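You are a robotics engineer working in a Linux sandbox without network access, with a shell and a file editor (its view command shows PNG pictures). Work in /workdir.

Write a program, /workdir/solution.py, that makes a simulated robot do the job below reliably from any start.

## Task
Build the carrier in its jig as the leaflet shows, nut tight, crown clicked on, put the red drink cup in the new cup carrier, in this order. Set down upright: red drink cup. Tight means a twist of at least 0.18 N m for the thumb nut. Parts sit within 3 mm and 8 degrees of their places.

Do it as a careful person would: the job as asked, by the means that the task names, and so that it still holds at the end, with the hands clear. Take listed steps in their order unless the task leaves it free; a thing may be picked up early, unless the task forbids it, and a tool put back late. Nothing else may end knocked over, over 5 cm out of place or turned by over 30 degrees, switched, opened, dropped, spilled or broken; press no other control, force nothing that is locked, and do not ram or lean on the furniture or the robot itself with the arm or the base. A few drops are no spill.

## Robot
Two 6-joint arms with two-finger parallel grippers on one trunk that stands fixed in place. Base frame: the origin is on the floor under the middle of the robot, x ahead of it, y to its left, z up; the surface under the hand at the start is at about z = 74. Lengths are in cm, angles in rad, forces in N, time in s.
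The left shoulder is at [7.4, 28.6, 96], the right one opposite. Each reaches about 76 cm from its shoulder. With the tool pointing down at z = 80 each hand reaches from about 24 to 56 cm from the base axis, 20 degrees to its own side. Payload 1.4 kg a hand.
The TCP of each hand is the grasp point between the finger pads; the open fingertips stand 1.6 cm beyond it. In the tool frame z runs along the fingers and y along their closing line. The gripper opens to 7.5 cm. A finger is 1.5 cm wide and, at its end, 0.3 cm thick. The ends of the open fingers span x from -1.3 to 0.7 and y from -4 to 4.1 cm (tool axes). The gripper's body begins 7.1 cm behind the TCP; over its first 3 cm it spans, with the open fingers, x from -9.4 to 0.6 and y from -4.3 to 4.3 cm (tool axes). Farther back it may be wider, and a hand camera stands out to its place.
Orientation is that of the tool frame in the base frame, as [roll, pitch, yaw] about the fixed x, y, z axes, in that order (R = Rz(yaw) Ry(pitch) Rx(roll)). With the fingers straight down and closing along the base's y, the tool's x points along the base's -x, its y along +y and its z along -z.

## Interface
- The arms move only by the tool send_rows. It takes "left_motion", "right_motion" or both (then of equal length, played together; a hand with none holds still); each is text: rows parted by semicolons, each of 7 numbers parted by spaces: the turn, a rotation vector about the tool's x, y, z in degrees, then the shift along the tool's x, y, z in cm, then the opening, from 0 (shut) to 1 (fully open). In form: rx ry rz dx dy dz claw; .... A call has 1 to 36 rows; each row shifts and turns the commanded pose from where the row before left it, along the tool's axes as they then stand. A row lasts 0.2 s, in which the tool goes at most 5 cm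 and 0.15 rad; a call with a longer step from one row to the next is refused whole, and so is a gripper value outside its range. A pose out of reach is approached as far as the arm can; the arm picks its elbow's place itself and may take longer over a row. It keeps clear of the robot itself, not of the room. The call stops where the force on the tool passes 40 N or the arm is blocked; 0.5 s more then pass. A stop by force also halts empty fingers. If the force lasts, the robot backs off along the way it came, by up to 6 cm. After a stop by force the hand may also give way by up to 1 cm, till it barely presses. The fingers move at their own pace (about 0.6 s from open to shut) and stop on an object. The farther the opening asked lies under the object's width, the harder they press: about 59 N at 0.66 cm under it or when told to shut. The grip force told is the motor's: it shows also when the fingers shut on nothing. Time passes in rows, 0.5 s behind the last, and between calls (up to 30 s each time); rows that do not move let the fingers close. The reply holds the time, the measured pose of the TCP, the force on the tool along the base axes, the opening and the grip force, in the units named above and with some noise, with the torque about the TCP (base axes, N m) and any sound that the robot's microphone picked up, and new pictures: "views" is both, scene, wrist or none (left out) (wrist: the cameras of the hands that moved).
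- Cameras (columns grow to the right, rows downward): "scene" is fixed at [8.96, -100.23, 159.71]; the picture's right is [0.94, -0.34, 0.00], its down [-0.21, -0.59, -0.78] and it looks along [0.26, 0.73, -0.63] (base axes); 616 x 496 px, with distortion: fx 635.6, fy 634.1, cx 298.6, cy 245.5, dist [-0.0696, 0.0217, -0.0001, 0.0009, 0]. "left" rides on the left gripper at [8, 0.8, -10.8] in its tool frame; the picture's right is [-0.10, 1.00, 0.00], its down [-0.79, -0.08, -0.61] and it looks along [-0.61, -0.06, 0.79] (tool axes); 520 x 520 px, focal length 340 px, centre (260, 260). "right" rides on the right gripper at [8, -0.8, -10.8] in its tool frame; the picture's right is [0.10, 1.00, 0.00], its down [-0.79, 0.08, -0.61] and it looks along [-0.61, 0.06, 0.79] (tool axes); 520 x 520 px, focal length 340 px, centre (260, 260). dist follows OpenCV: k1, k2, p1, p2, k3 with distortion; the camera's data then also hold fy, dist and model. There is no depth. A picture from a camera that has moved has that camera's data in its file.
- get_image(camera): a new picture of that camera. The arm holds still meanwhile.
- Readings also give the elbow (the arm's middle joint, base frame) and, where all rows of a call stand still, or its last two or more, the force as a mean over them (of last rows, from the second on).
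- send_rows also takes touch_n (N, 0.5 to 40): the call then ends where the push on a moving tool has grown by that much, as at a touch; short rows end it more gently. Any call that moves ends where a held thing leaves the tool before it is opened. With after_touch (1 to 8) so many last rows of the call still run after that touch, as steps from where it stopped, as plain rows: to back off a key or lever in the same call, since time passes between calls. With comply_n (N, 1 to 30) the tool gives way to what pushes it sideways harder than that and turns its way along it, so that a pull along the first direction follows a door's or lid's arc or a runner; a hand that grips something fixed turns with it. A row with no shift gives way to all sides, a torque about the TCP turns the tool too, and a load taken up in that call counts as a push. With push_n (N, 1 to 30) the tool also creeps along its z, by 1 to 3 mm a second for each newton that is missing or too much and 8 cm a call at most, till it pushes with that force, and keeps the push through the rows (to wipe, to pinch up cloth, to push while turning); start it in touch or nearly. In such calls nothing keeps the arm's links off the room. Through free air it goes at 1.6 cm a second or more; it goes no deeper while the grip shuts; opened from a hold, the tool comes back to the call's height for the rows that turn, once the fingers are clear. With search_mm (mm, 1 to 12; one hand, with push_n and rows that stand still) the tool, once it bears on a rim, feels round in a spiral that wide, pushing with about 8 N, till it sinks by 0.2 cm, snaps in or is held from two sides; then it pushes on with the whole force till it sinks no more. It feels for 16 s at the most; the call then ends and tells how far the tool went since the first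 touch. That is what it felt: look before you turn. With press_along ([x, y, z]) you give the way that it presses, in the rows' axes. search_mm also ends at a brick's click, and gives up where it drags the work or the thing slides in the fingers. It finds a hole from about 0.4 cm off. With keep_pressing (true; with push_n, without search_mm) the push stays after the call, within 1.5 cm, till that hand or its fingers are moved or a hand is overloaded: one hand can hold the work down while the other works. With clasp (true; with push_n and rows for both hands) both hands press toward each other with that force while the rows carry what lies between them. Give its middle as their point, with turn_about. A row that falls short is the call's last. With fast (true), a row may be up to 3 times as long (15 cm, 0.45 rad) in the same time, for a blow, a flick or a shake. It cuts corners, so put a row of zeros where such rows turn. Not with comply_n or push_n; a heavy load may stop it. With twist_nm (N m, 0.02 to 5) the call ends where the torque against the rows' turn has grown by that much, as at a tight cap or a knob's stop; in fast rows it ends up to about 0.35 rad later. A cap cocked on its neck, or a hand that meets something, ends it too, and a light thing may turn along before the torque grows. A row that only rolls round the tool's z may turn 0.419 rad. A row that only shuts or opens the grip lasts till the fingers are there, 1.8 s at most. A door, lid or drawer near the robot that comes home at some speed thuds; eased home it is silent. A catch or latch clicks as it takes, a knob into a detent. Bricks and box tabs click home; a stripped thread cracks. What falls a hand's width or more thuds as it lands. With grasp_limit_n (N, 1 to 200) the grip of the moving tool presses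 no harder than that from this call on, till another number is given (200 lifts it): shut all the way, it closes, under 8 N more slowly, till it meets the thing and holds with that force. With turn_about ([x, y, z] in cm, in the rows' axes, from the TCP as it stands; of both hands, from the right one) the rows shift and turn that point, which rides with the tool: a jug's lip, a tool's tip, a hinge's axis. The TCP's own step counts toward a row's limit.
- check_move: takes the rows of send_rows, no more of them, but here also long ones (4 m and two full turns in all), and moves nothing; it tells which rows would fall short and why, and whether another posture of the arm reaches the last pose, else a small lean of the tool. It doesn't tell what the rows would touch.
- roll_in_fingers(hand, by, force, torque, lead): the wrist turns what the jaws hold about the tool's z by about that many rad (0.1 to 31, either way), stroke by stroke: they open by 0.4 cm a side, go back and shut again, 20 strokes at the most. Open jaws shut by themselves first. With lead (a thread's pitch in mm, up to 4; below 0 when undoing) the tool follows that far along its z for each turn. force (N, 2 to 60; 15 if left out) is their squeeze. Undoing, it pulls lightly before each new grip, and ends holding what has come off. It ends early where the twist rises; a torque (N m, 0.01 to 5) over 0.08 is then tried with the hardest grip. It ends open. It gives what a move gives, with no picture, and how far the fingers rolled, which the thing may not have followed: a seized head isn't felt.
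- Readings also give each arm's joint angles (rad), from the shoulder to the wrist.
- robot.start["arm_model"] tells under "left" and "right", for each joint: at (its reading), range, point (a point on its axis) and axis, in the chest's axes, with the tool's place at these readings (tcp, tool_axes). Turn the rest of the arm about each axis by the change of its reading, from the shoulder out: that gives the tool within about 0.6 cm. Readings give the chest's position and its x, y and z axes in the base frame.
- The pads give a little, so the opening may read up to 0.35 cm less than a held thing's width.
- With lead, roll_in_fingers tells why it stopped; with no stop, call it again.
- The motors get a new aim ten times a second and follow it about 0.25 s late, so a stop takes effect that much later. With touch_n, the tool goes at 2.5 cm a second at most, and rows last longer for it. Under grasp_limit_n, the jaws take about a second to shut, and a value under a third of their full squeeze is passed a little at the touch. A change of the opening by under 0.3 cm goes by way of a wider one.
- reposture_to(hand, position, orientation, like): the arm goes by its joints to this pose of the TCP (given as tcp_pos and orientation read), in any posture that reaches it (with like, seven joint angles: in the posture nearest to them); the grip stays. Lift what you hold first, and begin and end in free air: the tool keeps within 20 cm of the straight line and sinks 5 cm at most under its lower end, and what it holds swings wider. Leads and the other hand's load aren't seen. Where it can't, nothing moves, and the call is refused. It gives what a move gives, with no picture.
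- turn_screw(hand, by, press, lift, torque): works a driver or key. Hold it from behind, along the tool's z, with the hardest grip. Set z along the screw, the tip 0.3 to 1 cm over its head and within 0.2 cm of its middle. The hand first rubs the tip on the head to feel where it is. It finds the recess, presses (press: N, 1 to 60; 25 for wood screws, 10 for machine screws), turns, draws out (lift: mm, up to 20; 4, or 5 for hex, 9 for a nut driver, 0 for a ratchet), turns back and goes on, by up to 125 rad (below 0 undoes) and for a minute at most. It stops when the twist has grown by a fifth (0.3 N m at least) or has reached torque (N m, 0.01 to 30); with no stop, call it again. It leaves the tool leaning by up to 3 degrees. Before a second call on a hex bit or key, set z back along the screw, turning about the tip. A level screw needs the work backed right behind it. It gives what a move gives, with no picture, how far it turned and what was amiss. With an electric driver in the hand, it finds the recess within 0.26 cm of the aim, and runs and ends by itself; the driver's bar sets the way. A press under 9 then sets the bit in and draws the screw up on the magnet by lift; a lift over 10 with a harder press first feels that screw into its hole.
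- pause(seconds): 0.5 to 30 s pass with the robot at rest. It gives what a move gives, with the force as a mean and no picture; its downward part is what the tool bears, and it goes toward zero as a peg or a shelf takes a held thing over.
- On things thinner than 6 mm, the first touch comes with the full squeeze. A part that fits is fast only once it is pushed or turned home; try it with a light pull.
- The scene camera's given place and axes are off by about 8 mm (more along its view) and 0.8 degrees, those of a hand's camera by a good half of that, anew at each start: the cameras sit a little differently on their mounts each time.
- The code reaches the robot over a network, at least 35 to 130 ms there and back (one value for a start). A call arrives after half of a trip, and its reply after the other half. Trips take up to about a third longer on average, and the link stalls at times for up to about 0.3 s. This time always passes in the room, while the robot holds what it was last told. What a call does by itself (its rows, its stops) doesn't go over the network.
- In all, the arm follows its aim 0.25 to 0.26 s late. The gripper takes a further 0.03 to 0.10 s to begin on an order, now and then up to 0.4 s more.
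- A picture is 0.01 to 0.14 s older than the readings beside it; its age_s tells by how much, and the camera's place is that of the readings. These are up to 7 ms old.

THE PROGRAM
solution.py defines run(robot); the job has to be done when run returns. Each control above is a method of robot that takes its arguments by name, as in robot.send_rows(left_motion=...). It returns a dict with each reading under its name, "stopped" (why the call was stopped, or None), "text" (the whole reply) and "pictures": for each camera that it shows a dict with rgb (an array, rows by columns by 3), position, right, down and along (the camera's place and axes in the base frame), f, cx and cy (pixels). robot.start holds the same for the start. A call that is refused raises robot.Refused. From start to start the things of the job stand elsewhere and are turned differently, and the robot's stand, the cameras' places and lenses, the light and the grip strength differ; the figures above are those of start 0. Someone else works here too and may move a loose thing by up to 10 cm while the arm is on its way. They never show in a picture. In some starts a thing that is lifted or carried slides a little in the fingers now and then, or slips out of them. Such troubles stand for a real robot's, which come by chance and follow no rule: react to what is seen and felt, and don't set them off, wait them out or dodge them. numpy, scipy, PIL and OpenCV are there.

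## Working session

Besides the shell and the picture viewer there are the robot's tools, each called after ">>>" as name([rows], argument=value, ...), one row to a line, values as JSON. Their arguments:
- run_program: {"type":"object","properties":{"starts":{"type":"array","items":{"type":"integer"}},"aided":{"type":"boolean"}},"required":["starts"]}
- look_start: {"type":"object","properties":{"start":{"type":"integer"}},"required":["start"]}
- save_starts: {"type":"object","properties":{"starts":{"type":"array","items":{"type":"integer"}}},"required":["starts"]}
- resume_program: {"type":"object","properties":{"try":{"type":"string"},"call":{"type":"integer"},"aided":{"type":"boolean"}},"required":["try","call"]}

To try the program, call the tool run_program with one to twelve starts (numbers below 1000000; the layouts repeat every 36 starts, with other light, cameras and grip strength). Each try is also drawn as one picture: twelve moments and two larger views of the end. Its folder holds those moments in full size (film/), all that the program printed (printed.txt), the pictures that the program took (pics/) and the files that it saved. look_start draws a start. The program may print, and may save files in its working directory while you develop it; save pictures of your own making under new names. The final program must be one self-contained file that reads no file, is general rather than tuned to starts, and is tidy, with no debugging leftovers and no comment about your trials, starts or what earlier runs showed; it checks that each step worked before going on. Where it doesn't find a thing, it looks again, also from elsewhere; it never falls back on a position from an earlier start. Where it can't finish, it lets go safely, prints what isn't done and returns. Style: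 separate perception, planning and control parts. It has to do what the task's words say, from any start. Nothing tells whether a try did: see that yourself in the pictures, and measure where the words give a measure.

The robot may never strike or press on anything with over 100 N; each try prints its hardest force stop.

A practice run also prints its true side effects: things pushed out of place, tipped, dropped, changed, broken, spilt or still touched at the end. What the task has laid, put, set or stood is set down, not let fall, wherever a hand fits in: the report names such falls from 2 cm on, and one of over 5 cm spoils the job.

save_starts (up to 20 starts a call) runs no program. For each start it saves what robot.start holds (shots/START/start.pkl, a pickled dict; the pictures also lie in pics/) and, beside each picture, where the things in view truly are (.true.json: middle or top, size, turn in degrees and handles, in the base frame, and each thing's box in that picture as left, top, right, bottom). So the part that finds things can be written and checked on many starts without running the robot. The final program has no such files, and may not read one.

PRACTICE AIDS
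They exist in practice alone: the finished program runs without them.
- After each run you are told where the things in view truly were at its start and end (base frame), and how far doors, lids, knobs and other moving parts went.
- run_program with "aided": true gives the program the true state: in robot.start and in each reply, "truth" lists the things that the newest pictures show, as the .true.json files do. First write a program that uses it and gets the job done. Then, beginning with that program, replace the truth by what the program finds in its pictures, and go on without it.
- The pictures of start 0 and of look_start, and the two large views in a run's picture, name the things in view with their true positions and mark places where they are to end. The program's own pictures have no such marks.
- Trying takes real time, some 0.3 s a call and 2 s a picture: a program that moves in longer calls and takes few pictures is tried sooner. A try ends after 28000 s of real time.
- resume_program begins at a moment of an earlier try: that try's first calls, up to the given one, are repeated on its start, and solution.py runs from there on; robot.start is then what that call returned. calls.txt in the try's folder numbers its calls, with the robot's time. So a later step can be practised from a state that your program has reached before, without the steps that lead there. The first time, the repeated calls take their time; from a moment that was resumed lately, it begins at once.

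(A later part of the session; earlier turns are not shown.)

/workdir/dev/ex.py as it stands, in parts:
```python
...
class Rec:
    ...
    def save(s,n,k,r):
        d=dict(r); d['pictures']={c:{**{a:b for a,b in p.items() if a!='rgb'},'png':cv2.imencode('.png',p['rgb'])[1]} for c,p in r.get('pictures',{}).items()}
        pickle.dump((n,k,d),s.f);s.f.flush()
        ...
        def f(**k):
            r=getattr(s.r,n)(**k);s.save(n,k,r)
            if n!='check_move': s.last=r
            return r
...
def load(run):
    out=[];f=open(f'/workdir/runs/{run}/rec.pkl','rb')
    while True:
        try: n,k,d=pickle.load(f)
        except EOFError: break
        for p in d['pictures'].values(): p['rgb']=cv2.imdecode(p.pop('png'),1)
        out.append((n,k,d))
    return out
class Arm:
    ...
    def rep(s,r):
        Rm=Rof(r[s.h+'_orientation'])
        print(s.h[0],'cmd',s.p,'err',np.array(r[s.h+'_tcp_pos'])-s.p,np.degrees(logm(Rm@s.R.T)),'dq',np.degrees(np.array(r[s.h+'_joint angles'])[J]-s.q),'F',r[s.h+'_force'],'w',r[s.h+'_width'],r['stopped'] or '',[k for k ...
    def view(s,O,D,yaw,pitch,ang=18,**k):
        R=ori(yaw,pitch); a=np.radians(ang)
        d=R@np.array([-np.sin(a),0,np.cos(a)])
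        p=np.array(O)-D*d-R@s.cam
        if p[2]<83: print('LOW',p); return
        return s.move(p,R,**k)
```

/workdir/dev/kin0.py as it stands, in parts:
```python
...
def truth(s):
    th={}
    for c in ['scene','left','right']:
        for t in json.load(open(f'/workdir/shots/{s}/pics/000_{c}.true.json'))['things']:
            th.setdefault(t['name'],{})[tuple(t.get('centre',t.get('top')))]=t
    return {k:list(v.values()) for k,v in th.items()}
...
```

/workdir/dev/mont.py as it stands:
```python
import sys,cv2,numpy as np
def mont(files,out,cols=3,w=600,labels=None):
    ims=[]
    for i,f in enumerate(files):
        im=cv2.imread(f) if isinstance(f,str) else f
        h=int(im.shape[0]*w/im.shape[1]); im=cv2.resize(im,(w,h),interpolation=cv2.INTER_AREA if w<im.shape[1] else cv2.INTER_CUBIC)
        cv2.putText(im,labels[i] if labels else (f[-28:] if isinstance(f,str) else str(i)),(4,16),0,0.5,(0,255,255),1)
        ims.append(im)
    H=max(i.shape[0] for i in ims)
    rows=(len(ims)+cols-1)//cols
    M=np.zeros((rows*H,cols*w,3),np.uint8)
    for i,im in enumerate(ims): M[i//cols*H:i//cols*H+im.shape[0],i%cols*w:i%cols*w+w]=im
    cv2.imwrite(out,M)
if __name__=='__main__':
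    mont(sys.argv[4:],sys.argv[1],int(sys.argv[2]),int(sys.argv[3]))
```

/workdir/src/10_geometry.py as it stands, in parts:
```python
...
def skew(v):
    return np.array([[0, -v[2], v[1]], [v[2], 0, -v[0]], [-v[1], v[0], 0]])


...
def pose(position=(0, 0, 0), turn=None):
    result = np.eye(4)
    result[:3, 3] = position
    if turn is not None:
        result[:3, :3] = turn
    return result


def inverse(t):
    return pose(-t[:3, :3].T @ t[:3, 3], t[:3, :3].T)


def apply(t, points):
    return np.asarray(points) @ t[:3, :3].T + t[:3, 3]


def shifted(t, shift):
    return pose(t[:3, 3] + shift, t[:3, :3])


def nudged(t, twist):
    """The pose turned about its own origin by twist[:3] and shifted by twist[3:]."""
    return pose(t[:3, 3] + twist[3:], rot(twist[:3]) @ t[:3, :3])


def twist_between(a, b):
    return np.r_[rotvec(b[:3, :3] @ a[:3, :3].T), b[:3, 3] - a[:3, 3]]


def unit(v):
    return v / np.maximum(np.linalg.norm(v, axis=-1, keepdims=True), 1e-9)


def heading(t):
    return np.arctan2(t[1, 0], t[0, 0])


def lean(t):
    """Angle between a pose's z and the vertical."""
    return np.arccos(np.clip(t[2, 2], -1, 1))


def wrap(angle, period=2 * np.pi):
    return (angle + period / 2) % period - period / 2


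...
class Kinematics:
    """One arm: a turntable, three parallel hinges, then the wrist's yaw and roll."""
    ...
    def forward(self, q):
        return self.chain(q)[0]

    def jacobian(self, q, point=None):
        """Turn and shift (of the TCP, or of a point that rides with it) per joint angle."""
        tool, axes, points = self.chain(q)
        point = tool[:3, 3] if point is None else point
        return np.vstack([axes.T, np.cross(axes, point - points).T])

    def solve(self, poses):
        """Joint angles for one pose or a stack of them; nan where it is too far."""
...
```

View /workdir/dev/m1.png

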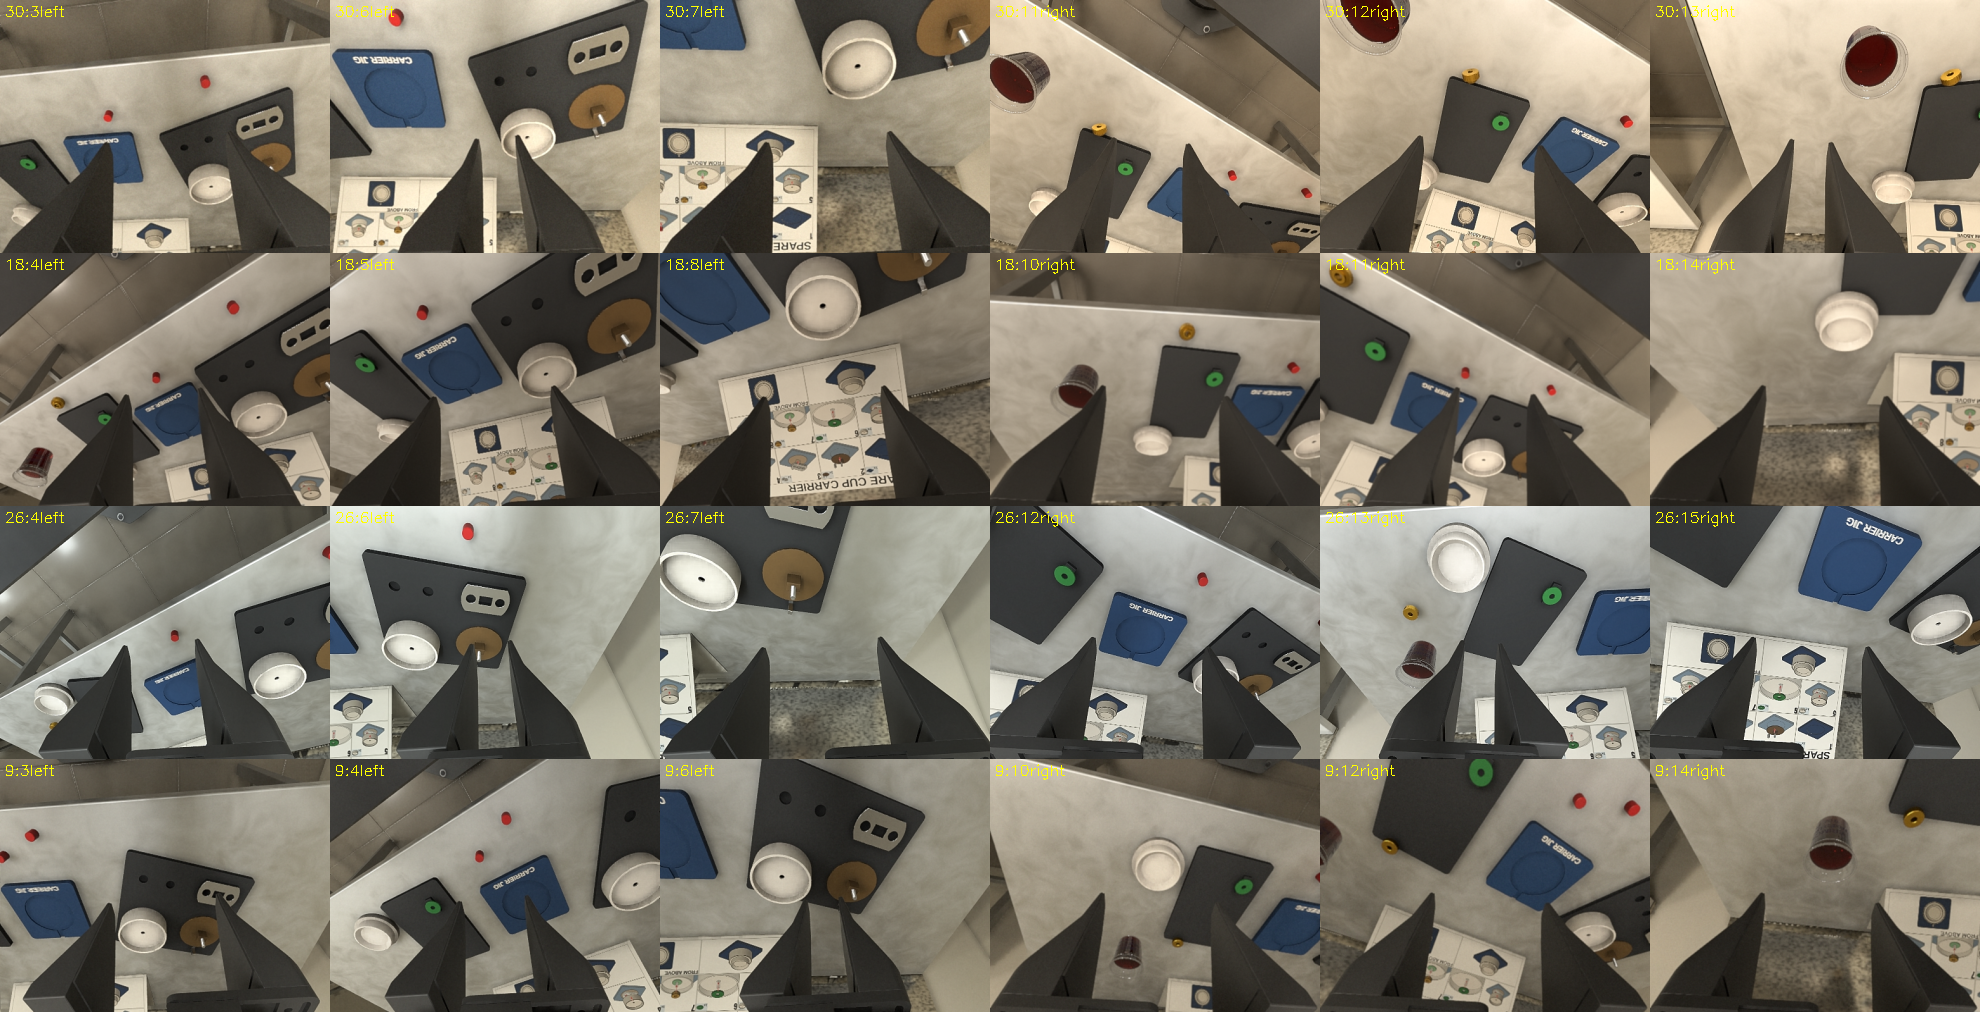

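```bash
cd /workdir/src
cat > 20_parts.py <<'E'


# ======================================================================================
# What the parts and the gripper look like
# ======================================================================================

TABLE = 74.0


class Outline:
    """A convex level contour: points on it, their outward normals, and bounding lines."""

    def __init__(self, points, normals, at, radius=None):
        self.points, self.normals, self.at, self.radius = points + at, normals, np.array(at, float), radius
        angles = np.arange(24) * 15 * DEG
        self.sides = np.c_[np.cos(angles), np.sin(angles)]
        self.reach = (self.points @ self.sides.T).max(0)


def circle(radius, at=(0, 0)):
    count = int(np.clip(radius * 20, 20, 72))
    angles = (np.arange(count) + 0.5) * 2 * np.pi / count
    normals = np.c_[np.cos(angles), np.sin(angles)]
    return Outline(radius * normals, normals, at, radius)


def box(length, width, at=(0, 0), corner=0.0):
    points, normals = [], []
    for normal, half, side in (((1, 0), length / 2, width), ((0, 1), width / 2, length)):
        count = int(np.clip(side * 4, 3, 22))
        along = ((np.arange(count) + 0.5) / count - 0.5) * (side - 2 * corner)
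        row = half * np.array(normal) + along[:, None] * normal[::-1]
        points += [row, -row]
        normals += [np.tile(normal, (count, 1)), -np.tile(normal, (count, 1))]
    return Outline(np.vstack(points), np.vstack(normals).astype(float), at)


def cut_circle(radius, width):
    """A circle with two flats that face along x."""
    arcs, flats = circle(radius), box(width, 2 * np.sqrt(radius ** 2 - width ** 2 / 4))
    on_arc, on_flat = abs(arcs.points[:, 0]) < width / 2, flats.normals[:, 0] != 0
    return Outline(np.vstack([arcs.points[on_arc], flats.points[on_flat]]),
                   np.vstack([arcs.normals[on_arc], flats.normals[on_flat]]), (0, 0))


@dataclass
class Solid:
    """An outline drawn up from one height to another, growing by flare on the way.

    tone tells how its inside differs from what surrounds it in a picture."""
    outline: Outline
    bottom: float
    top: float
    tone: str = None
    holes: tuple = ()
    flare: float = 0.0
    creases: bool = True

    def __post_init__(self):
        slope = self.flare / (self.top - self.bottom)
        sides = np.c_[self.outline.sides, np.full(len(self.outline.sides), -slope)]
        self.slope = slope
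        self.normals = np.vstack([sides, Z, -Z])
        self.offsets = np.r_[self.outline.reach - slope * self.bottom, self.top, -self.bottom]

    def depth(self, points):
        """How far points lie inside it (below zero: outside)."""
        depth = (self.offsets - points @ self.normals.T).min(-1)
        for hole in self.holes:
            depth = np.minimum(depth, -(hole.offsets - points @ hole.normals.T)[..., :-2].min(-1)
                               + 9 * (points[..., 2] < hole.bottom - 1e-3))
        return depth

    def span(self, points, rays, margin):
        """Where the lines from points along rays enter and leave it."""
        left, rate = self.offsets + margin - points @ self.normals.T, rays @ self.normals.T
        at = left / np.where(abs(rate) < 1e-9, 1e-9, rate)
        return np.where(rate < 0, at, 0).max(1), np.where(rate >= 0, at, 1e3).min(1)

    def hides(self, points, eye):
        rays = unit(eye - points)
        enter, leave = self.span(points, rays, -0.05)
        length = leave - enter
        for hole in self.holes:
            hole_enter, hole_leave = hole.span(points, rays, 0.03)
            length -= np.maximum(np.minimum(leave, hole_leave) - np.maximum(enter, hole_enter), 0)
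        return length > 0.03

    def contours(self, eye):
        """Its edges as seen from eye: (points, tangents, outward directions, tone, weight)."""
        outline, found = self.outline, []
        for z, up in ((self.bottom, -1), (self.top, 1)):
            points, tangents, side = self.rim(z)
            cap_shows, side_shows = (eye[2] - z) * up > 0, ((eye - points) * side).sum(1) > 0
            profile, crease = side_shows != cap_shows, side_shows & cap_shows & self.creases
            out = side + up * Z
            found.append((points[profile], tangents[profile], out[profile], self.tone, 1.0))
            found.append((points[crease], tangents[crease], out[crease], "any", 0.4))
            for hole in self.holes:
                if cap_shows and hole.bottom <= z <= hole.top and hole.tone:
                    points, tangents, side = hole.rim(z)
                    keep = np.ones(len(points), bool)
                    for other in self.holes:
                        keep &= (other is hole) | (other.depth(points - up * 0.2 * Z) < -0.05)
                    found.append((points[keep], tangents[keep], side[keep], hole.tone, -0.7))
        if outline.radius:
            toward = eye[:2] - outline.at
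            cosine = (outline.radius + self.slope * (eye[2] - self.bottom)) / max(np.hypot(*toward), 1e-6)
            count = int(np.clip((self.top - self.bottom) * 3.5, 0, 10))
            rises = (np.arange(count) + 0.5) / max(count, 1) * (self.top - self.bottom)
            for sign in (-1, 1) if abs(cosine) < 0.97 else ():
                out = rot((np.arctan2(toward[1], toward[0]) + sign * np.arccos(cosine)) * Z) @ X
                tangent = Z + self.slope * out
                points = np.r_[outline.at, self.bottom] + outline.radius * out + rises[:, None] * tangent
                found.append((points, np.tile(tangent, (count, 1)), np.tile(out, (count, 1)), self.tone, 1.0))
        return found if self.tone else []

    def rim(self, z):
        outline, count = self.outline, len(self.outline.points)
        points = np.c_[outline.points + outline.normals * self.slope * (z - self.bottom), np.full(count, z)]
        tangents = np.c_[-outline.normals[:, 1], outline.normals[:, 0], np.zeros(count)]
        return points, tangents, np.c_[outline.normals, np.full(count, -self.slope)]


@dataclass
class Shape:
    """A part, with its origin in the middle of its underside. Turned by period it looks the same."""
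    solids: list
    radius: float
    height: float
    period: float = 0.0
    colour: str = None


SHAPES = {
    "jig": Shape([Solid(box(15, 15, corner=1.0), 0, 1.5, "blue", (
        Solid(circle(5.2), 1.2, 1.5, "dark"), Solid(box(2.4, 1.05, (6.3, 0)), 1.2, 1.5)))],
        7.5, 1.5, np.pi / 2, "blue"),
    "sole board": Shape([Solid(box(24, 26, corner=0.8), 0, 1.2, "dark", creases=False)], 13, 1.2, np.pi),
    "crown board": Shape([Solid(box(24, 15, corner=0.8), 0, 1.2, "dark", creases=False)], 10, 1.2, np.pi),
    "sole": Shape([Solid(circle(5.0), 0, 0.4, "brown", creases=False),
                   Solid(box(1.55, 2.15), 0.4, 2.65, "any"),
                   Solid(circle(0.4), 2.65, 5.1, "any", creases=False),
                   Solid(box(0.7, 0.85, (5.35, 0)), 0, 0.4, "any", creases=False),
                   Solid(box(0.9, 0.85, (6.15, 0)), 0, 2.8, "any")], 5.0, 5.1, 2 * np.pi, "brown"),
    "ballast": Shape([Solid(cut_circle(4.3, 5.2), 0, 1.0, "any", (
        Solid(circle(0.85, (0, 2.6)), 0, 1.0, "dark"), Solid(circle(0.85, (0, -2.6)), 0, 1.0, "dark"),
        Solid(box(1.7, 2.3), 0, 1.0, "dark")))], 4.3, 1.0, np.pi),
    "magnet": Shape([Solid(circle(0.8), 0, 2.0, "red")], 0.8, 2.0, colour="red"),
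    "shell": Shape([Solid(circle(5.36), 0, 4.0, "light", (
        Solid(circle(4.96), 2.5, 4.0, "any"), Solid(circle(4.96), 0, 2.25))),
        Solid(circle(4.96), 2.25, 2.5, "none", (Solid(circle(0.44), 2.25, 2.5, "dark"),), creases=False)], 5.36, 4.0),
    "washer": Shape([Solid(circle(1.6), 0, 0.4, "green", (Solid(circle(0.45), 0, 0.4, "any"),), creases=False)],
                    1.6, 0.4, colour="green"),
    "nut": Shape([Solid(circle(0.8), 0, 0.7, "gold", (Solid(circle(0.4), 0, 0.7, "any"),)),
                  Solid(circle(1.3), 0.7, 1.6, "gold", (Solid(circle(0.4), 0.7, 1.6, "any"),))],
                 1.3, 1.6, colour="gold"),
    "crown": Shape([Solid(circle(4.87), 0, 1.5, "light"),
                    Solid(circle(4.06), 1.5, 3.6, "any", (Solid(circle(3.0), 2.6, 3.6, "any", flare=0.8),))],
                   4.87, 3.6),
    "cup": Shape([Solid(circle(2.7), 0.2, 6.05, "dark", flare=0.6, creases=False),
                  Solid(circle(3.5), 6.05, 8.2, None, (Solid(circle(3.4), 6.05, 8.2, flare=0.25),), flare=0.35)],
                 3.85, 8.2, colour="red"),
}

# The right hand's camera and the contours of its fingers, in tool axes; the left hand is its mirror image.
# A contour runs from the finger's outer base over its tip to its inner base; y counts from the pad.
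CAMERA = pose((7.97, -0.78, -10.77), Rotation.from_matrix(np.array(
    [[0.0975, 0.9952, 0.0], [-0.7869, 0.0772, -0.6122], [-0.6093, 0.0596, 0.7907]]).T).as_matrix())
FINGERS = np.array([
    [(0.57, -2.31, -4.89), (0.54, -0.71, -0.99), (0.43, -0.26, 1.95), (0.46, 0.04, 1.75),
     (-0.57, 0.04, 1.75), (-1.96, 0.01, 0.42), (-4.43, -0.13, -2.67)],
    [(0.61, 2.51, -5.24), (0.57, 0.80, -1.0), (0.41, 0.41, 1.99), (0.48, 0.06, 1.71),
     (-0.56, 0.05, 1.68), (-1.96, 0.05, 0.07), (-4.34, 0.19, -2.75)]])
FULL_OPENING = 7.5


def camera_mount(hand):
    return CAMERA if hand == "right" else np.diag([1, -1, 1, 1]) @ CAMERA @ np.diag([-1, 1, 1, 1])


def finger_contours(hand, width):
    contours = FINGERS + np.array([-1, 1])[:, None, None] * width / 2 * Y
    return contours if hand == "right" else contours * [1, -1, 1]
E
cat > 30_vision.py <<'E'


# ======================================================================================
# Perception: pictures, and fitting a shape's edges to them
# ======================================================================================

def sample(image, at):
    at = at.astype(np.float32)
    return cv2.remap(image, at[..., 0], at[..., 1], cv2.INTER_LINEAR, borderMode=cv2.BORDER_REPLICATE)


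def ramp(value, low, high):
    return np.clip((value - low) / (high - low), 0, 1)


class Picture:
    """A hand camera's picture, white-balanced on the grey gripper that it always shows."""

    def __init__(self, data, hand, width):
        self.hand, self.width, self.rgb = hand, width, data["rgb"]
        self.focal, self.centre = data["f"], np.array([data["cx"], data["cy"]]) - 0.5
        rgb = self.rgb.astype(np.float32)
        self.colours = cv2.GaussianBlur(rgb, (0, 0), 0.7)
        grey = np.median(cv2.blur(rgb[-80:-10, 130:-130], (7, 7)).reshape(-1, 3), 0) + 1
        balanced = cv2.GaussianBlur(rgb, (0, 0), 1.0) * (grey[1] / grey)
        logs = np.log(balanced + 8)
        self.red, self.blue = logs[..., 0] - logs[..., 1], logs[..., 2] - logs[..., 1]
        self.light = np.log(self.colours.mean(2) + 15)
        self.tones, self.fields = {}, {}
        self.free = np.ones(rgb.shape[:2], np.uint8)

    def project(self, camera, points):
        local = (points - camera[:3, 3]) @ camera[:3, :3]
        return local[..., :2] / np.maximum(local[..., 2:], 0.5) * self.focal + self.centre

    def on_level(self, camera, pixel, z):
        """The point at height z that shows at a pixel; None above the horizon."""
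        ray = camera[:3, :3] @ np.r_[(pixel - self.centre) / self.focal, 1]
        return camera[:3, 3] + ray * (z - camera[2, 3]) / ray[2] if ray[2] < -0.2 else None

    def mask_gripper(self, mount):
        hidden = np.zeros_like(self.free)
        for finger in finger_contours(self.hand, self.width):
            pad = finger[3, 1]
            root = [(0.55, pad, -1.0), (0.6, pad, -7.0), (-6.0, pad, -5.0), finger[0] * [1, 1.12, 1.3]]
            for points in (np.vstack([finger[1:6], root[:1]]), np.vstack([finger[[0, 1, 5, 6]], root])):
                cv2.fillConvexPoly(hidden, cv2.convexHull(self.project(mount, points).astype(np.int32)), 1)
        hidden[int(self.project(mount, np.array([-4.4, 0, -2.9]))[1]):] = 1
        self.free = 1 - cv2.dilate(hidden, np.ones((7, 7), np.uint8))
        self.free[:4] = self.free[:, :4] = self.free[:, -4:] = 0

    def shows(self, pixels):
        index = np.clip(np.round(pixels), 0, len(self.free) - 1).astype(int)
        return self.free[index[..., 1], index[..., 0]] > 0

    def tone(self, name):
        """A map that is high inside a thing of that tone; a step of one is a clear edge."""
        if name not in self.tones:
            red, blue = self.red, self.blue
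            self.tones[name] = {
                "blue": lambda: ramp(blue - red, 0.25, 0.6),
                "green": lambda: ramp(np.minimum(-red, -blue), 0.15, 0.5),
                "red": lambda: ramp(red + np.minimum(blue + 0.3, 0), 0.3, 0.8),
                "brown": lambda: ramp(np.minimum(2 * red, -blue), 0.22, 0.5) * ramp(red + blue, 0.3, 0.1),
                "gold": lambda: ramp(-blue, 0.3, 0.8) * ramp(red, -0.15, 0.0) * ramp(red + blue, 0.0, -0.3),
                "dark": lambda: -5 * self.light,
                "light": lambda: 7 * self.light,
                "any": lambda: 7 * self.light,
            }[name]().astype(np.float32)
        return self.tones[name]

    def field(self, name):
        """The direction in which a tone falls, near clear edges, spread over a few pixels."""
        if name not in self.fields:
            smooth = cv2.GaussianBlur(self.tone(name), (0, 0), 1.5)
            slope = np.dstack([cv2.Sobel(smooth, cv2.CV_32F, *order) for order in ((1, 0), (0, 1))]) / -8
            self.fields[name] = slope / np.sqrt((slope ** 2).sum(2, keepdims=True) + 0.06 ** 2) * self.free[..., None]
        return self.fields[name]

    def blobs(self, name):
        """Middle and area of each patch of a colour."""
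        mask = ((self.tone(name) > 0.6) & (self.free > 0)).astype(np.uint8)
        count, _, stats, middles = cv2.connectedComponentsWithStats(mask)
        return [(middles[i], stats[i, cv2.CC_STAT_AREA]) for i in range(1, count)]


class Edges:
    """Points on the edges that a camera should see of something, and how they lie in its picture.

    A weight below zero marks the rim of a hole."""

    def __init__(self, picture, camera, contours, place, blockers=(), masked=True):
        contours = [c for c in contours if len(c[0]) and c[3] != "none"]
        points = apply(place, np.vstack([c[0] for c in contours]))
        tangents, outward = (np.vstack([c[i] for c in contours]) @ place[:3, :3].T for i in (1, 2))
        tones, weights = (np.concatenate([[c[i]] * len(c[0]) for c in contours]) for i in (3, 4))
        pixels = picture.project(camera, points)
        along = unit(picture.project(camera, points + 0.01 * tangents) - pixels)
        normals = np.c_[along[:, 1], -along[:, 0]]
        normals *= np.where(((picture.project(camera, points + 0.01 * outward) - pixels) * normals).sum(1) < 0, -1, 1)[:, None]
        keep = picture.shows(pixels) if masked else (abs(pixels - picture.centre) < picture.centre - 4).all(1)
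        for shape, where in blockers:
            local = inverse(where)
            ahead, eye = apply(local, points), apply(local, camera[:3, 3])
            for solid in shape.solids:
                keep &= ~solid.hides(ahead, eye)
        self.picture, self.camera, self.origin = picture, camera, place[:3, 3]
        self.share = abs(weights[keep]).sum() / abs(weights).sum()
        self.points, self.pixels, self.normals = points[keep], pixels[keep], normals[keep]
        self.tones, self.weights, self.outer = tones[keep], abs(weights[keep]), weights[keep] == 1

    def slopes(self):
        """Pixels along each normal per turn and shift of the thing, and per blur that swells it."""
        local = apply(inverse(self.camera), self.points)
        pull = np.c_[self.normals, -(self.normals * local[:, :2]).sum(1) / local[:, 2]] / local[:, 2:]
        pull = self.picture.focal * pull @ self.camera[:3, :3].T
        return np.c_[np.cross(self.points - self.origin, pull), pull, self.outer]

    def scan(self, shifts, limit=70):
        """How well the picture agrees with the edges, for each of many shifts in space."""
        pick = np.unique(np.linspace(0, len(self.points) - 1, limit).astype(int))
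        moved = (self.points[pick, None] + shifts).astype(np.float32)
        pixels, total = self.picture.project(self.camera.astype(np.float32), moved), 0
        for tone in set(self.tones[pick]):
            rows = self.tones[pick] == tone
            field = sample(self.picture.field(tone), pixels[rows])
            normals = self.normals[pick][rows].astype(np.float32)
            agree = field[..., 0] * normals[:, :1] + field[..., 1] * normals[:, 1:]
            agree = agree * agree * agree
            total = total + self.weights[pick][rows] @ (abs(agree) if tone == "any" else np.maximum(agree, -0.2))
        return total / self.weights[pick].sum()

    def measure(self, reach):
        """Distance along each normal to the likeliest edge in the picture, and how clear that is."""
        steps = np.arange(-np.ceil(reach) - 2.5, np.ceil(reach) + 2.6, 0.5)
        line = self.pixels[:, None] + steps[:, None] * self.normals[:, None]
        aside = np.c_[-self.normals[:, 1], self.normals[:, 0]][:, None]
        left, middle, right = (sample(self.picture.colours, line + k * aside) for k in (-1.2, 0, 1.2))
        profile = (left + middle + right) / 3
        rise = np.linalg.norm(profile[:, 5:-3] - profile[:, 3:-5], axis=2)
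        slant = np.linalg.norm(left - right, axis=2)[:, 4:-4] / 2.4
        clear = rise ** 2 / (rise ** 2 + 5 ** 2 + 3 * slant ** 2)
        for tone in set(self.tones) - {"any"}:
            rows = self.tones == tone
            values = sample(self.picture.tone(tone), line[rows])
            clear[rows] *= ramp(values[:, :-8] - values[:, 8:], 0, 0.5)
        clear[:, 1:-1] *= (rise[:, 1:-1] >= rise[:, 2:]) & (rise[:, 1:-1] >= rise[:, :-2])
        clear[:, [0, -1]] = 0
        steps = steps[4:-4]
        best = np.clip((clear * (rise + 5) ** 0.4 * np.exp(-(steps / reach) ** 2)).argmax(1), 1, len(steps) - 2)
        rows = np.arange(len(best))
        before, peak, after = (rise[rows, best + k] for k in (-1, 0, 1))
        fine = np.clip(0.5 * (before - after) / np.minimum(before - 2 * peak + after, -1e-6), -1, 1)
        return steps[best] + 0.5 * fine, clear[rows, best]


@dataclass
class Fit:
    """A fitted twist, as a multiple of the prior's root, with what is left of the prior's spread."""
    steps: np.ndarray
    spread: np.ndarray
    twist: np.ndarray
    support: float
    share: float

    @property
    def surprise(self):
        return self.steps @ self.steps


def fit_edges(edges_at, root, search=True):
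    """Find the twist that lays edges_at(twist) on the picture; root is a root of its prior covariance."""
    edges = edges_at(np.zeros(6))
    if len(edges.points) < 8:
        return None
    steps, covariance = np.zeros(7), root @ root.T
    sight = edges.points.mean(0) - edges.camera[:3, 3]
    across = np.linalg.svd(sight[None])[2][1:]
    pixel = np.linalg.norm(sight) / edges.picture.focal
    pull = across @ np.c_[-skew(edges.points.mean(0) - edges.origin), np.eye(3)] @ root
    spread = pull @ pull.T + (0.3 * pixel) ** 2 * np.eye(2)
    extent = min(3.3 * np.sqrt(np.linalg.eigvalsh(spread)[-1]), 3.0)
    if search and extent > 3 * pixel:
        line = np.linspace(-extent, extent, min(int(extent / pixel) * 2 + 1, 41))
        grid = np.array(np.meshgrid(line, line)).reshape(2, -1).T
        score = edges.scan(grid @ across) - 0.012 * (grid @ np.linalg.inv(spread) * grid).sum(1)
        steps[:6] = pull.T @ np.linalg.solve(spread, grid[score.argmax()])
    left = np.eye(6) - pull.T @ np.linalg.solve(spread, pull)
    slopes = edges.slopes()[:, :6] @ root
    reach = np.clip(2.5 + 2 * np.sqrt((slopes @ left * slopes).sum(1).mean()), 3, 14)
    scale = np.block([[root, np.zeros((6, 1))], [np.zeros((1, 6)), 0.25]])
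    while True:
        edges = edges_at(root @ steps[:6])
        if len(edges.points) < 8:
            return None
        offsets, clear = edges.measure(reach)
        slopes = edges.slopes() @ scale
        wanted = offsets + slopes[:, :6] @ steps[:6]
        trust = edges.weights * clear * min(1, 60 / len(offsets)) / max(0.4, reach / 5) ** 2
        for width in (reach, reach / 2, reach / 3):
            weights = trust / (1 + ((wanted - slopes @ steps) / width) ** 2) ** 2
            information = np.eye(7) + slopes.T @ (slopes * weights[:, None])
            steps = np.linalg.solve(information, slopes.T @ (weights * wanted))
        if reach < 2.3:
            break
        reach = max(0.7 * reach, 2.0)
    fits = (abs(wanted - slopes @ steps) < 1.1) * ramp(clear, 0.1, 0.5)
    weights = edges.weights ** 2
    return Fit(steps[:6], np.linalg.inv(information)[:6, :6], root @ steps[:6],
               fits @ weights / weights.sum(), edges.share)
E
cat > 40_estimate.py <<'E'


# ======================================================================================
# Perception: one Kalman filter for the arms' errors and the places of all things
# ======================================================================================

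@dataclass(eq=False)
class Thing:
    """pose is in the base frame, or in the tool frame while a hand holds the thing."""
    name: str
    shape: Shape
    slots: slice
    pose: np.ndarray = None
    holder: str = None
    sightings: int = 0
    built: bool = False


class Estimate:
    """The joints read a little wrong: by an offset, by their play, and by an error that wanders."""

    OFFSET, PLAY, WANDER, BASE, MOUNT = slice(0, 6), slice(6, 12), slice(12, 18), slice(18, 21), slice(21, 27)
    WANDER_SIZE = 0.13 * DEG
    ARM_SPREAD = np.r_[np.array([1.2, 1.5, 2, 2.5, 2.5, 2.5]) * DEG, [0.08 * DEG] * 6, [WANDER_SIZE] * 6,
                       1.2, 1.2, 0.8, [0.4 * DEG] * 3, 0.4, 0.3, 0.5]
    FIT_SPREAD = np.r_[[0.12 * DEG] * 3, [0.012] * 3]
    NAMES = ("jig", "sole board", "crown board", "sole", "shell", "ballast", "crown", "cup",
             "magnet 1", "magnet 2", "washer", "nut")

    def __init__(self, start):
        size = len(self.ARM_SPREAD)
        self.kinematics = {hand: Kinematics(start, hand) for hand in HANDS}
        self.slots = {hand: np.arange(size) + i * size for i, hand in enumerate(HANDS)}
        self.errors = {hand: np.zeros(size) for hand in HANDS}
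        self.joints = {hand: self.kinematics[hand].zero for hand in HANDS}
        self.side = {hand: np.zeros(6) for hand in HANDS}
        self.things = {}
        for i, name in enumerate(self.NAMES):
            first = 2 * size + 6 * i
            self.things[name] = Thing(name, SHAPES[name.rstrip(" 12")], slice(first, first + 6))
        self.covariance = np.diag(np.r_[self.ARM_SPREAD, self.ARM_SPREAD, np.ones(6 * len(self.NAMES))] ** 2)
        for hand in HANDS:
            self.errors[hand][self.PLAY] = -np.array([0.1, 0.05, 0.05, 0.05, 0.1, 0.1]) * DEG

    def __getitem__(self, name):
        return self.things[name]

    def known(self):
        return [thing for thing in self.things.values() if thing.pose is not None]

    # ---- the arms

    def moved(self, hand, joints):
        travel = joints - self.joints[hand]
        self.joints[hand] = joints
        self.side[hand] = np.clip(self.side[hand] + travel / (0.12 * DEG), -1, 1)
        kept = np.exp(-(abs(travel) + 0.3 * abs(travel).max()) / (8 * DEG) - 0.01)
        slots = self.slots[hand][self.WANDER]
        self.errors[hand][self.WANDER] *= kept
        self.covariance[slots] *= kept[:, None]
        self.covariance[:, slots] *= kept
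        self.covariance[slots, slots] += (1 - kept ** 2) * self.WANDER_SIZE ** 2
        slots = self.slots[hand][self.OFFSET]
        self.covariance[slots, slots] += abs(travel).mean() * (0.1 * DEG) ** 2

    def joint_error(self, hand):
        errors = self.errors[hand]
        return errors[self.OFFSET] + errors[self.PLAY] * self.side[hand] + errors[self.WANDER]

    def tool(self, hand, joints=None):
        """Where the tool truly is at these readings (left out: the newest)."""
        joints = self.joints[hand] if joints is None else joints
        return shifted(self.kinematics[hand].forward(joints + self.joint_error(hand)), self.errors[hand][self.BASE])

    def readings(self, hand, tools):
        """What the joints read when the tool truly has this pose (or these poses)."""
        tools = tools.copy()
        tools[..., :3, 3] -= self.errors[hand][self.BASE]
        return self.kinematics[hand].solve(tools) - self.joint_error(hand)

    def mount(self, hand):
        return nudged(camera_mount(hand), self.errors[hand][self.MOUNT])

    def camera(self, hand):
        return self.tool(hand) @ self.mount(hand)

    def place(self, thing):
        return self.tool(thing.holder) @ thing.pose if thing.holder else thing.pose

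    # ---- how the filter's errors turn and shift a point

    def tool_rows(self, hand, point):
        rows, slots = np.zeros((6, len(self.covariance))), self.slots[hand]
        joints = self.kinematics[hand].jacobian(self.joints[hand] + self.joint_error(hand),
                                                point - self.errors[hand][self.BASE])
        rows[:, slots[self.OFFSET]] = rows[:, slots[self.WANDER]] = joints
        rows[:, slots[self.PLAY]] = joints * self.side[hand]
        rows[3:, slots[self.BASE]] = np.eye(3)
        return rows

    def camera_rows(self, hand, point):
        rows, turn = self.tool_rows(hand, point), self.tool(hand)[:3, :3]
        lever = skew(point - self.camera(hand)[:3, 3])
        rows[:, self.slots[hand][self.MOUNT]] = np.block([[turn, np.zeros((3, 3))], [-lever @ turn, turn]])
        return rows

    def thing_rows(self, thing):
        if thing.holder:
            rows = self.tool_rows(thing.holder, self.place(thing)[:3, 3])
            rows[:, thing.slots] = np.kron(np.eye(2), self.tool(thing.holder)[:3, :3])
        else:
            rows = np.zeros((6, len(self.covariance)))
            rows[:, thing.slots] = np.eye(6)
        return rows

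    def root(self, rows):
        return np.linalg.cholesky(rows @ self.covariance @ rows.T + np.diag(self.FIT_SPREAD ** 2))

    # ---- updates

    def correct(self, change):
        for hand in HANDS:
            self.errors[hand] += change[self.slots[hand]]
        for thing in self.known():
            thing.pose = nudged(thing.pose, change[thing.slots])

    def absorb(self, rows, root, fit):
        gain = np.linalg.solve(root, rows @ self.covariance).T
        self.covariance -= gain @ (np.eye(6) - fit.spread) @ gain.T
        self.correct(gain @ fit.steps)

    def impose(self, rows, change, spread):
        """Take in that rows @ errors = change, give or take spread, unless that is far-fetched."""
        total = rows @ self.covariance @ rows.T + np.diag(np.square(spread))
        if change @ np.linalg.solve(total, change) > 16 + 2 * len(change):
            return False
        gain = np.linalg.solve(total, rows @ self.covariance).T
        self.covariance -= gain @ total @ gain.T
        self.correct(gain @ change)
        return True

    def set(self, thing, place, spread):
        """Begin anew with a thing."""
        thing.pose, thing.holder, thing.sightings = place, None, 0
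        self.covariance[thing.slots] = self.covariance[:, thing.slots] = 0
        self.loosen(thing, spread)

    def loosen(self, thing, spread):
        self.covariance[thing.slots, thing.slots] += np.diag(np.square(spread))

    def hand_over(self, thing, holder):
        """From now on the thing rides with that hand, or with None stays where it is."""
        place, rows = self.place(thing), self.thing_rows(thing)
        if holder:
            tool = self.tool(holder)
            rows = np.kron(np.eye(2), tool[:3, :3].T) @ (rows - self.tool_rows(holder, place[:3, 3]))
            place = inverse(tool) @ place
        change = np.eye(len(self.covariance))
        change[thing.slots] = rows
        self.covariance = change @ self.covariance @ change.T
        thing.pose, thing.holder = place, holder
E
cat > 45_sight.py <<'E'


# ======================================================================================
# Perception: following known things and finding the others
# ======================================================================================

class Sight:
    """Reads pictures into the estimate."""

    SUPPORT = {"crown": 0.45, "cup": 0.45, "sole board": 0.6, "crown board": 0.6}

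    def __init__(self, estimate):
        self.estimate = estimate
        self.mirages = []

    def edges(self, picture, thing, place, masked=True):
        estimate = self.estimate
        camera = estimate.camera(picture.hand)
        eye = apply(inverse(place), camera[:3, 3])
        contours = [contour for solid in thing.shape.solids for contour in solid.contours(eye)]
        blockers, ray = [(thing.shape, place)], unit(camera[:3, 3] - place[:3, 3])
        for other in estimate.known():
            where = estimate.place(other)
            apart = np.linalg.norm(np.cross(where[:3, 3] - place[:3, 3], ray))
            if other is not thing and "board" not in other.name and \
                    apart < 1.4 * (thing.shape.radius + other.shape.radius) + other.shape.height:
                blockers.append((other.shape, where))
        return Edges(picture, camera, contours, place, blockers, masked)

    def calibrate(self, picture):
        """Find from the empty fingers' contours how the camera sits on its hand."""
        estimate, hand, contours = self.estimate, picture.hand, []
        for finger in finger_contours(hand, picture.width):
            middle = finger[[1, 2, 5]].mean(0)
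            for a, b, count in zip(finger, finger[1:], (12, 10, 2, 4, 8, 8)):
                points = a + (np.arange(count)[:, None] + 0.5) / count * (b - a)
                out = (a + b) / 2 - middle if count < 5 else np.sign(middle[1]) * (1 if a[0] > 0 else -1) * Y
                contours.append((points, np.tile(b - a, (count, 1)), np.tile(out, (count, 1)), "dark", 1.0))
        tool, camera = estimate.tool(hand), estimate.camera(hand)
        rows = estimate.tool_rows(hand, tool[:3, 3]) - estimate.camera_rows(hand, tool[:3, 3])
        root = estimate.root(rows)
        fit = fit_edges(lambda twist: Edges(picture, camera, contours, nudged(tool, twist), masked=False), root)
        if fit and fit.support > 0.5 and fit.surprise < 30:
            estimate.absorb(rows, root, fit)
        return fit

    def match(self, picture, thing, slack=None):
        """Fit a thing near its believed place, allowing for a further spread of slack."""
        estimate = self.estimate
        place = estimate.place(thing)
        rows = estimate.thing_rows(thing) - estimate.camera_rows(picture.hand, place[:3, 3])
        root = estimate.root(rows)
        if slack is not None:
            root = np.linalg.cholesky(root @ root.T + np.diag(np.square(slack)))
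        return rows, root, fit_edges(lambda twist: self.edges(picture, thing, nudged(place, twist)), root)

    def convincing(self, thing, fit):
        return fit is not None and fit.support > self.SUPPORT.get(thing.name, 0.5) and fit.surprise < 25

    def follow(self, picture, thing):
        """True if the thing is where it is believed to be, False if not, None if it is out of view."""
        place = self.estimate.place(thing)
        middle = picture.project(self.estimate.camera(picture.hand), place[:3, 3])
        if abs(middle - picture.centre).max() > 450 or self.edges(picture, thing, place).share < 0.2:
            return None
        rows, root, fit = self.match(picture, thing)
        if fit is None or fit.share < 0.2:
            return None
        if self.convincing(thing, fit):
            self.estimate.absorb(rows, root, fit)
            thing.sightings += 1
            return True
        return False if fit.share > 0.45 else None

    # ---- finding

    def spots(self, picture, thing):
        """Places (x, y, heading) where the thing may show."""
        camera, shape = self.estimate.camera(picture.hand), thing.shape
        if not shape.colour:
            return self.scan(picture, thing)
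        spots = []
        for middle, area in picture.blobs(shape.colour):
            point = picture.on_level(camera, middle, TABLE + 0.6 + shape.height * (0.7 if thing.name == "cup" else 0.3))
            if point is not None:
                local = apply(inverse(camera), point)
                size = np.sqrt(area / np.pi) * local[2] / picture.focal / shape.radius
                if (0.35 if shape.radius > 3 else 0.55) < size < 1.9 and area > 25:
                    spots.append((abs(np.log(size)), (point[0], point[1], 0.0)))
        return [spot for _, spot in sorted(spots)[:4]]

    def scan(self, picture, thing):
        """Slide the thing's edges over all of the table that the picture shows."""
        shape, camera, found = thing.shape, self.estimate.camera(picture.hand), []
        step, tile = (0.6, 12.0) if shape.radius > 8 else (0.35, 7.0)
        line = np.arange(-tile / 2, tile / 2, step)
        shifts = np.array(np.meshgrid(line, line, 0)).reshape(3, -1).T
        turns = np.arange(-shape.period / 2, shape.period / 2, min(0.9 / shape.radius, 0.2)) if shape.period else [0]
        z = TABLE + (0 if shape.radius > 8 else 0.8)
        for x, y in itertools.product(np.arange(22, 76, tile), np.arange(-60, 64, tile)):
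            middle = np.array([x, y, z])
            if np.linalg.norm(middle - camera[:3, 3]) > 58 or not picture.shows(picture.project(camera, middle + shifts[::7])).any():
                continue
            for turn in turns:
                place = pose(middle, rot(turn * Z))
                eye = apply(inverse(place), camera[:3, 3])
                contours = [contour for solid in shape.solids for contour in solid.contours(eye)]
                edges = Edges(picture, camera, contours, place, masked=False)
                if edges.share > 0.4:
                    score = edges.scan(shifts, 48) * edges.share ** 0.5
                    found.append((score.max(), (*(middle + shifts[score.argmax()])[:2], turn)))
        spots = []
        for score, spot in sorted(found, reverse=True):
            if score > 0.25 and len(spots) < 4 and all(np.hypot(spot[0] - s[0], spot[1] - s[1]) > 2 for s in spots):
                spots.append(spot)
        return spots

    def guesses(self, thing, spot):
        """Poses in which a thing may rest at a spot, each with its spread."""
        x, y, turn = spot
        name, shape = thing.name.rstrip(" 12"), thing.shape
        z, spread = {"jig": (0, 0.03), "sole board": (0, 0.03), "crown board": (0, 0.03), "cup": (0.1, 0.4),
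                     "washer": (1.6, 0.7)}.get(name, (0.7, 0.6))
        tilt = {"jig": 0.1, "sole board": 0.1, "crown board": 0.1, "cup": 1, "crown": 6}.get(name, 2) * DEG
        headings = {"sole": np.arange(-180, 180, 20) * DEG, "jig": np.array([0, -25, 25]) * DEG}.get(name, [turn])
        sideways = 0.2 * shape.radius if shape.colour else 0.4
        spread = np.array([tilt, tilt, 8 * DEG if shape.period else 0, sideways, sideways, spread])
        return [(pose((x, y, TABLE + z), rot(angle * Z)), spread) for angle in headings]

    def find(self, picture, thing):
        """Look for a thing all over the picture; take the best fit if it is convincing."""
        estimate, best = self.estimate, None
        hand = picture.hand
        for spot in self.spots(picture, thing):
            for place, spread in self.guesses(thing, spot):
                if self.taken(thing, place):
                    continue
                rows = estimate.camera_rows(hand, place[:3, 3])
                doubt = rows @ estimate.covariance @ rows.T + np.diag(spread ** 2 + estimate.FIT_SPREAD ** 2)
                slide = np.eye(6)
                sight = place[:3, 3] - estimate.camera(hand)[:3, 3]
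                slide[3:, 3:] = np.outer(sight / sight[2], Z)
                doubt = slide @ doubt @ slide.T + np.diag(spread ** 2 * [0, 0, 0, 1, 1, 0] + 1e-6)
                fit = fit_edges(lambda twist: self.edges(picture, thing, nudged(place, twist)), np.linalg.cholesky(doubt))
                if self.convincing(thing, fit) and fit.share > 0.45:
                    merit = fit.support + 0.2 * fit.share - 0.004 * fit.surprise
                    if best is None or merit > best[0]:
                        best = merit, place, spread, fit
        if best is None:
            return False
        _, place, spread, fit = best
        estimate.set(thing, nudged(place, fit.twist), [0.3, 0.3, 0.3, 8, 8, 8])
        rows = estimate.thing_rows(thing) - estimate.camera_rows(hand, thing.pose[:3, 3])
        estimate.impose(rows, np.zeros(6), [0.03, 0.03, 0.03, 0.3, 0.3, 0.3 + 1 / thing.shape.radius])
        estimate.impose(estimate.thing_rows(thing)[[0, 1, 5]], twist_between(thing.pose, place)[[0, 1, 5]], spread[[0, 1, 5]])
        if self.follow(picture, thing):
            return True
        thing.pose = None
        return False

    def taken(self, thing, place):
        """Whether a place is off the table, holds another thing, or has fooled the eye before."""
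        if not (14 < place[0, 3] < 78 and abs(place[1, 3]) < 68):
            return True
        if any(name == thing.name and gap(place, where) < 2.5 for name, where in self.mirages):
            return True
        flat = lambda other: other.shape.radius > 7
        return any(other is not thing and not other.holder and flat(other) == flat(thing)
                   and gap(place, other.pose) < 0.75 * (other.shape.radius + thing.shape.radius) + 0.3
                   for other in self.estimate.known())
E
cat > /workdir/dev/lib.py <<'E'
import sys,glob,time; sys.path.insert(0,'/workdir/dev')
import ex,kin0
from mont import mont
for _f in sorted(glob.glob('/workdir/src/[0-9]*.py')): exec(compile(open(_f).read(),_f,'exec'))
np.set_printoptions(precision=2,suppress=True,linewidth=170)
def overlay(S,pic,things=None,z=1):
    E=S.estimate;im=cv2.resize(pic.rgb[...,::-1].copy(),None,fx=z,fy=z,interpolation=cv2.INTER_CUBIC)
    for t in things or E.known():
        if t.pose is None: continue
        e=S.edges(pic,t,E.place(t))
        if len(e.points)<1: continue
        o,c=e.measure(2.0)
        for u,ok in zip(e.pixels,(abs(o)<1.1)&(c>.3)):
            cv2.circle(im,tuple(np.round(((u+.5)*z-.5)*4).astype(int)),4,(255,0,255) if ok else (255,255,0),-1,cv2.LINE_AA,2)
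    return im
TN={'carrier jig':'jig','carrier sole':'sole','ballast weight':'ballast','sensor magnet':'magnet','carrier shell':'shell','washer':'washer','thumb nut':'nut','carrier crown':'crown','red drink cup':'cup','crown parts board':'crown board','sole parts board':'sole board'}
def terr(t,place,truth):
    c=[x for x in truth if TN.get(x['name'])==t.name.rstrip(' 12')]
    if not c: return None
    m=apply(place,[.8 if t.name=='sole' else 0,0,t.shape.height/2+(.4 if t.name=='crown board' else 0)])
    x=min(c,key=lambda x:np.linalg.norm(m-x['centre']))
    return np.r_[m-x['centre'],wrap(heading(place)-(x['yaw']+90)*DEG,t.shape.period)/DEG if t.shape.period else 0,lean(place)/DEG-x['tilt']]
E
cat > /workdir/dev/t_survey.py <<'E'
from lib import *
ims=[];lab=[]
for s in sys.argv[1:]:
    L=ex.load(f'007_start{s}');E=Estimate(L[0][2]);S=Sight(E);t0=time.time()
    tr=[t for v in kin0.truth(int(s)).values() for t in v]
    for i in (5,4,3,6,7,8,12,11,10,13,14,15):
        d=L[i][2]
        for h,p in d['pictures'].items():
            E.moved(h,np.array(L[i-1][2][h+'_joint angles'])[Kinematics.JOINTS]);E.moved(h,np.array(d[h+'_joint angles'])[Kinematics.JOINTS])
            pic=Picture(p,h,d[h+'_width']);f=S.calibrate(pic);pic.mask_gripper(E.mount(h));log=f'{i} cal {f.support:.2f}/{f.surprise:.0f}'
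            for t in E.things.values():
                if t.pose is not None:
                    r=S.follow(pic,t)
                    if r is False: log+=f' -{t.name}'
                elif S.find(pic,t): log+=f' +{t.name}'
            print(log)
            if len(sys.argv)<=3: ims.append(overlay(S,pic)[:390]);lab.append(f'{s}:{i}')
    print('START',s,'time',round(time.time()-t0,1))
    for t in E.things.values(): print('  ',t.name,t.sightings,None if t.pose is None else terr(t,t.pose,tr))
if ims: mont(ims,'/workdir/dev/m1.png',4,490,lab)
E
cd /workdir/dev; python3 t_survey.py 18
```

```text
5 cal 0.96/3 +jig +sole board +crown board +shell +ballast +magnet 1 +washer
4 cal 0.89/1 +magnet 2 +nut
3 cal 0.92/0 -sole board
6 cal 0.98/2
7 cal 0.98/0
8 cal 0.94/0
12 cal 0.92/7 +crown -magnet 2
11 cal 0.90/1 -magnet 2 -nut
10 cal 0.90/1 -nut
13 cal 0.97/3 +cup
14 cal 1.00/0
15 cal 0.96/0
START 18 time 7.2
   jig 9 [ 1.01  0.22 -0.02  0.1   0.36]
   sole board 9 [ 0.91  0.37 -0.03  0.48  0.07]
   crown board 9 [0.98 0.18 0.   0.5  0.05]
   sole 0 None
   shell 9 [ 0.97  0.36 -0.05  0.    0.19]
   ballast 5 [0.87 0.39 0.01 0.5  1.01]
   crown 5 [ 1.22  0.2  -0.01  0.   -1.68]
   cup 1 [0.89 0.11 0.41 0.   1.44]
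   magnet 1 5 [ 0.97  0.28 -0.06  0.    1.46]
   magnet 2 2 [ 1.4   0.51 -1.19  0.    2.18]
   washer 6 [0.96 0.12 0.09 0.   2.52]
   nut 1 [   0.47    1.29    0.69    0.   -179.33]
```

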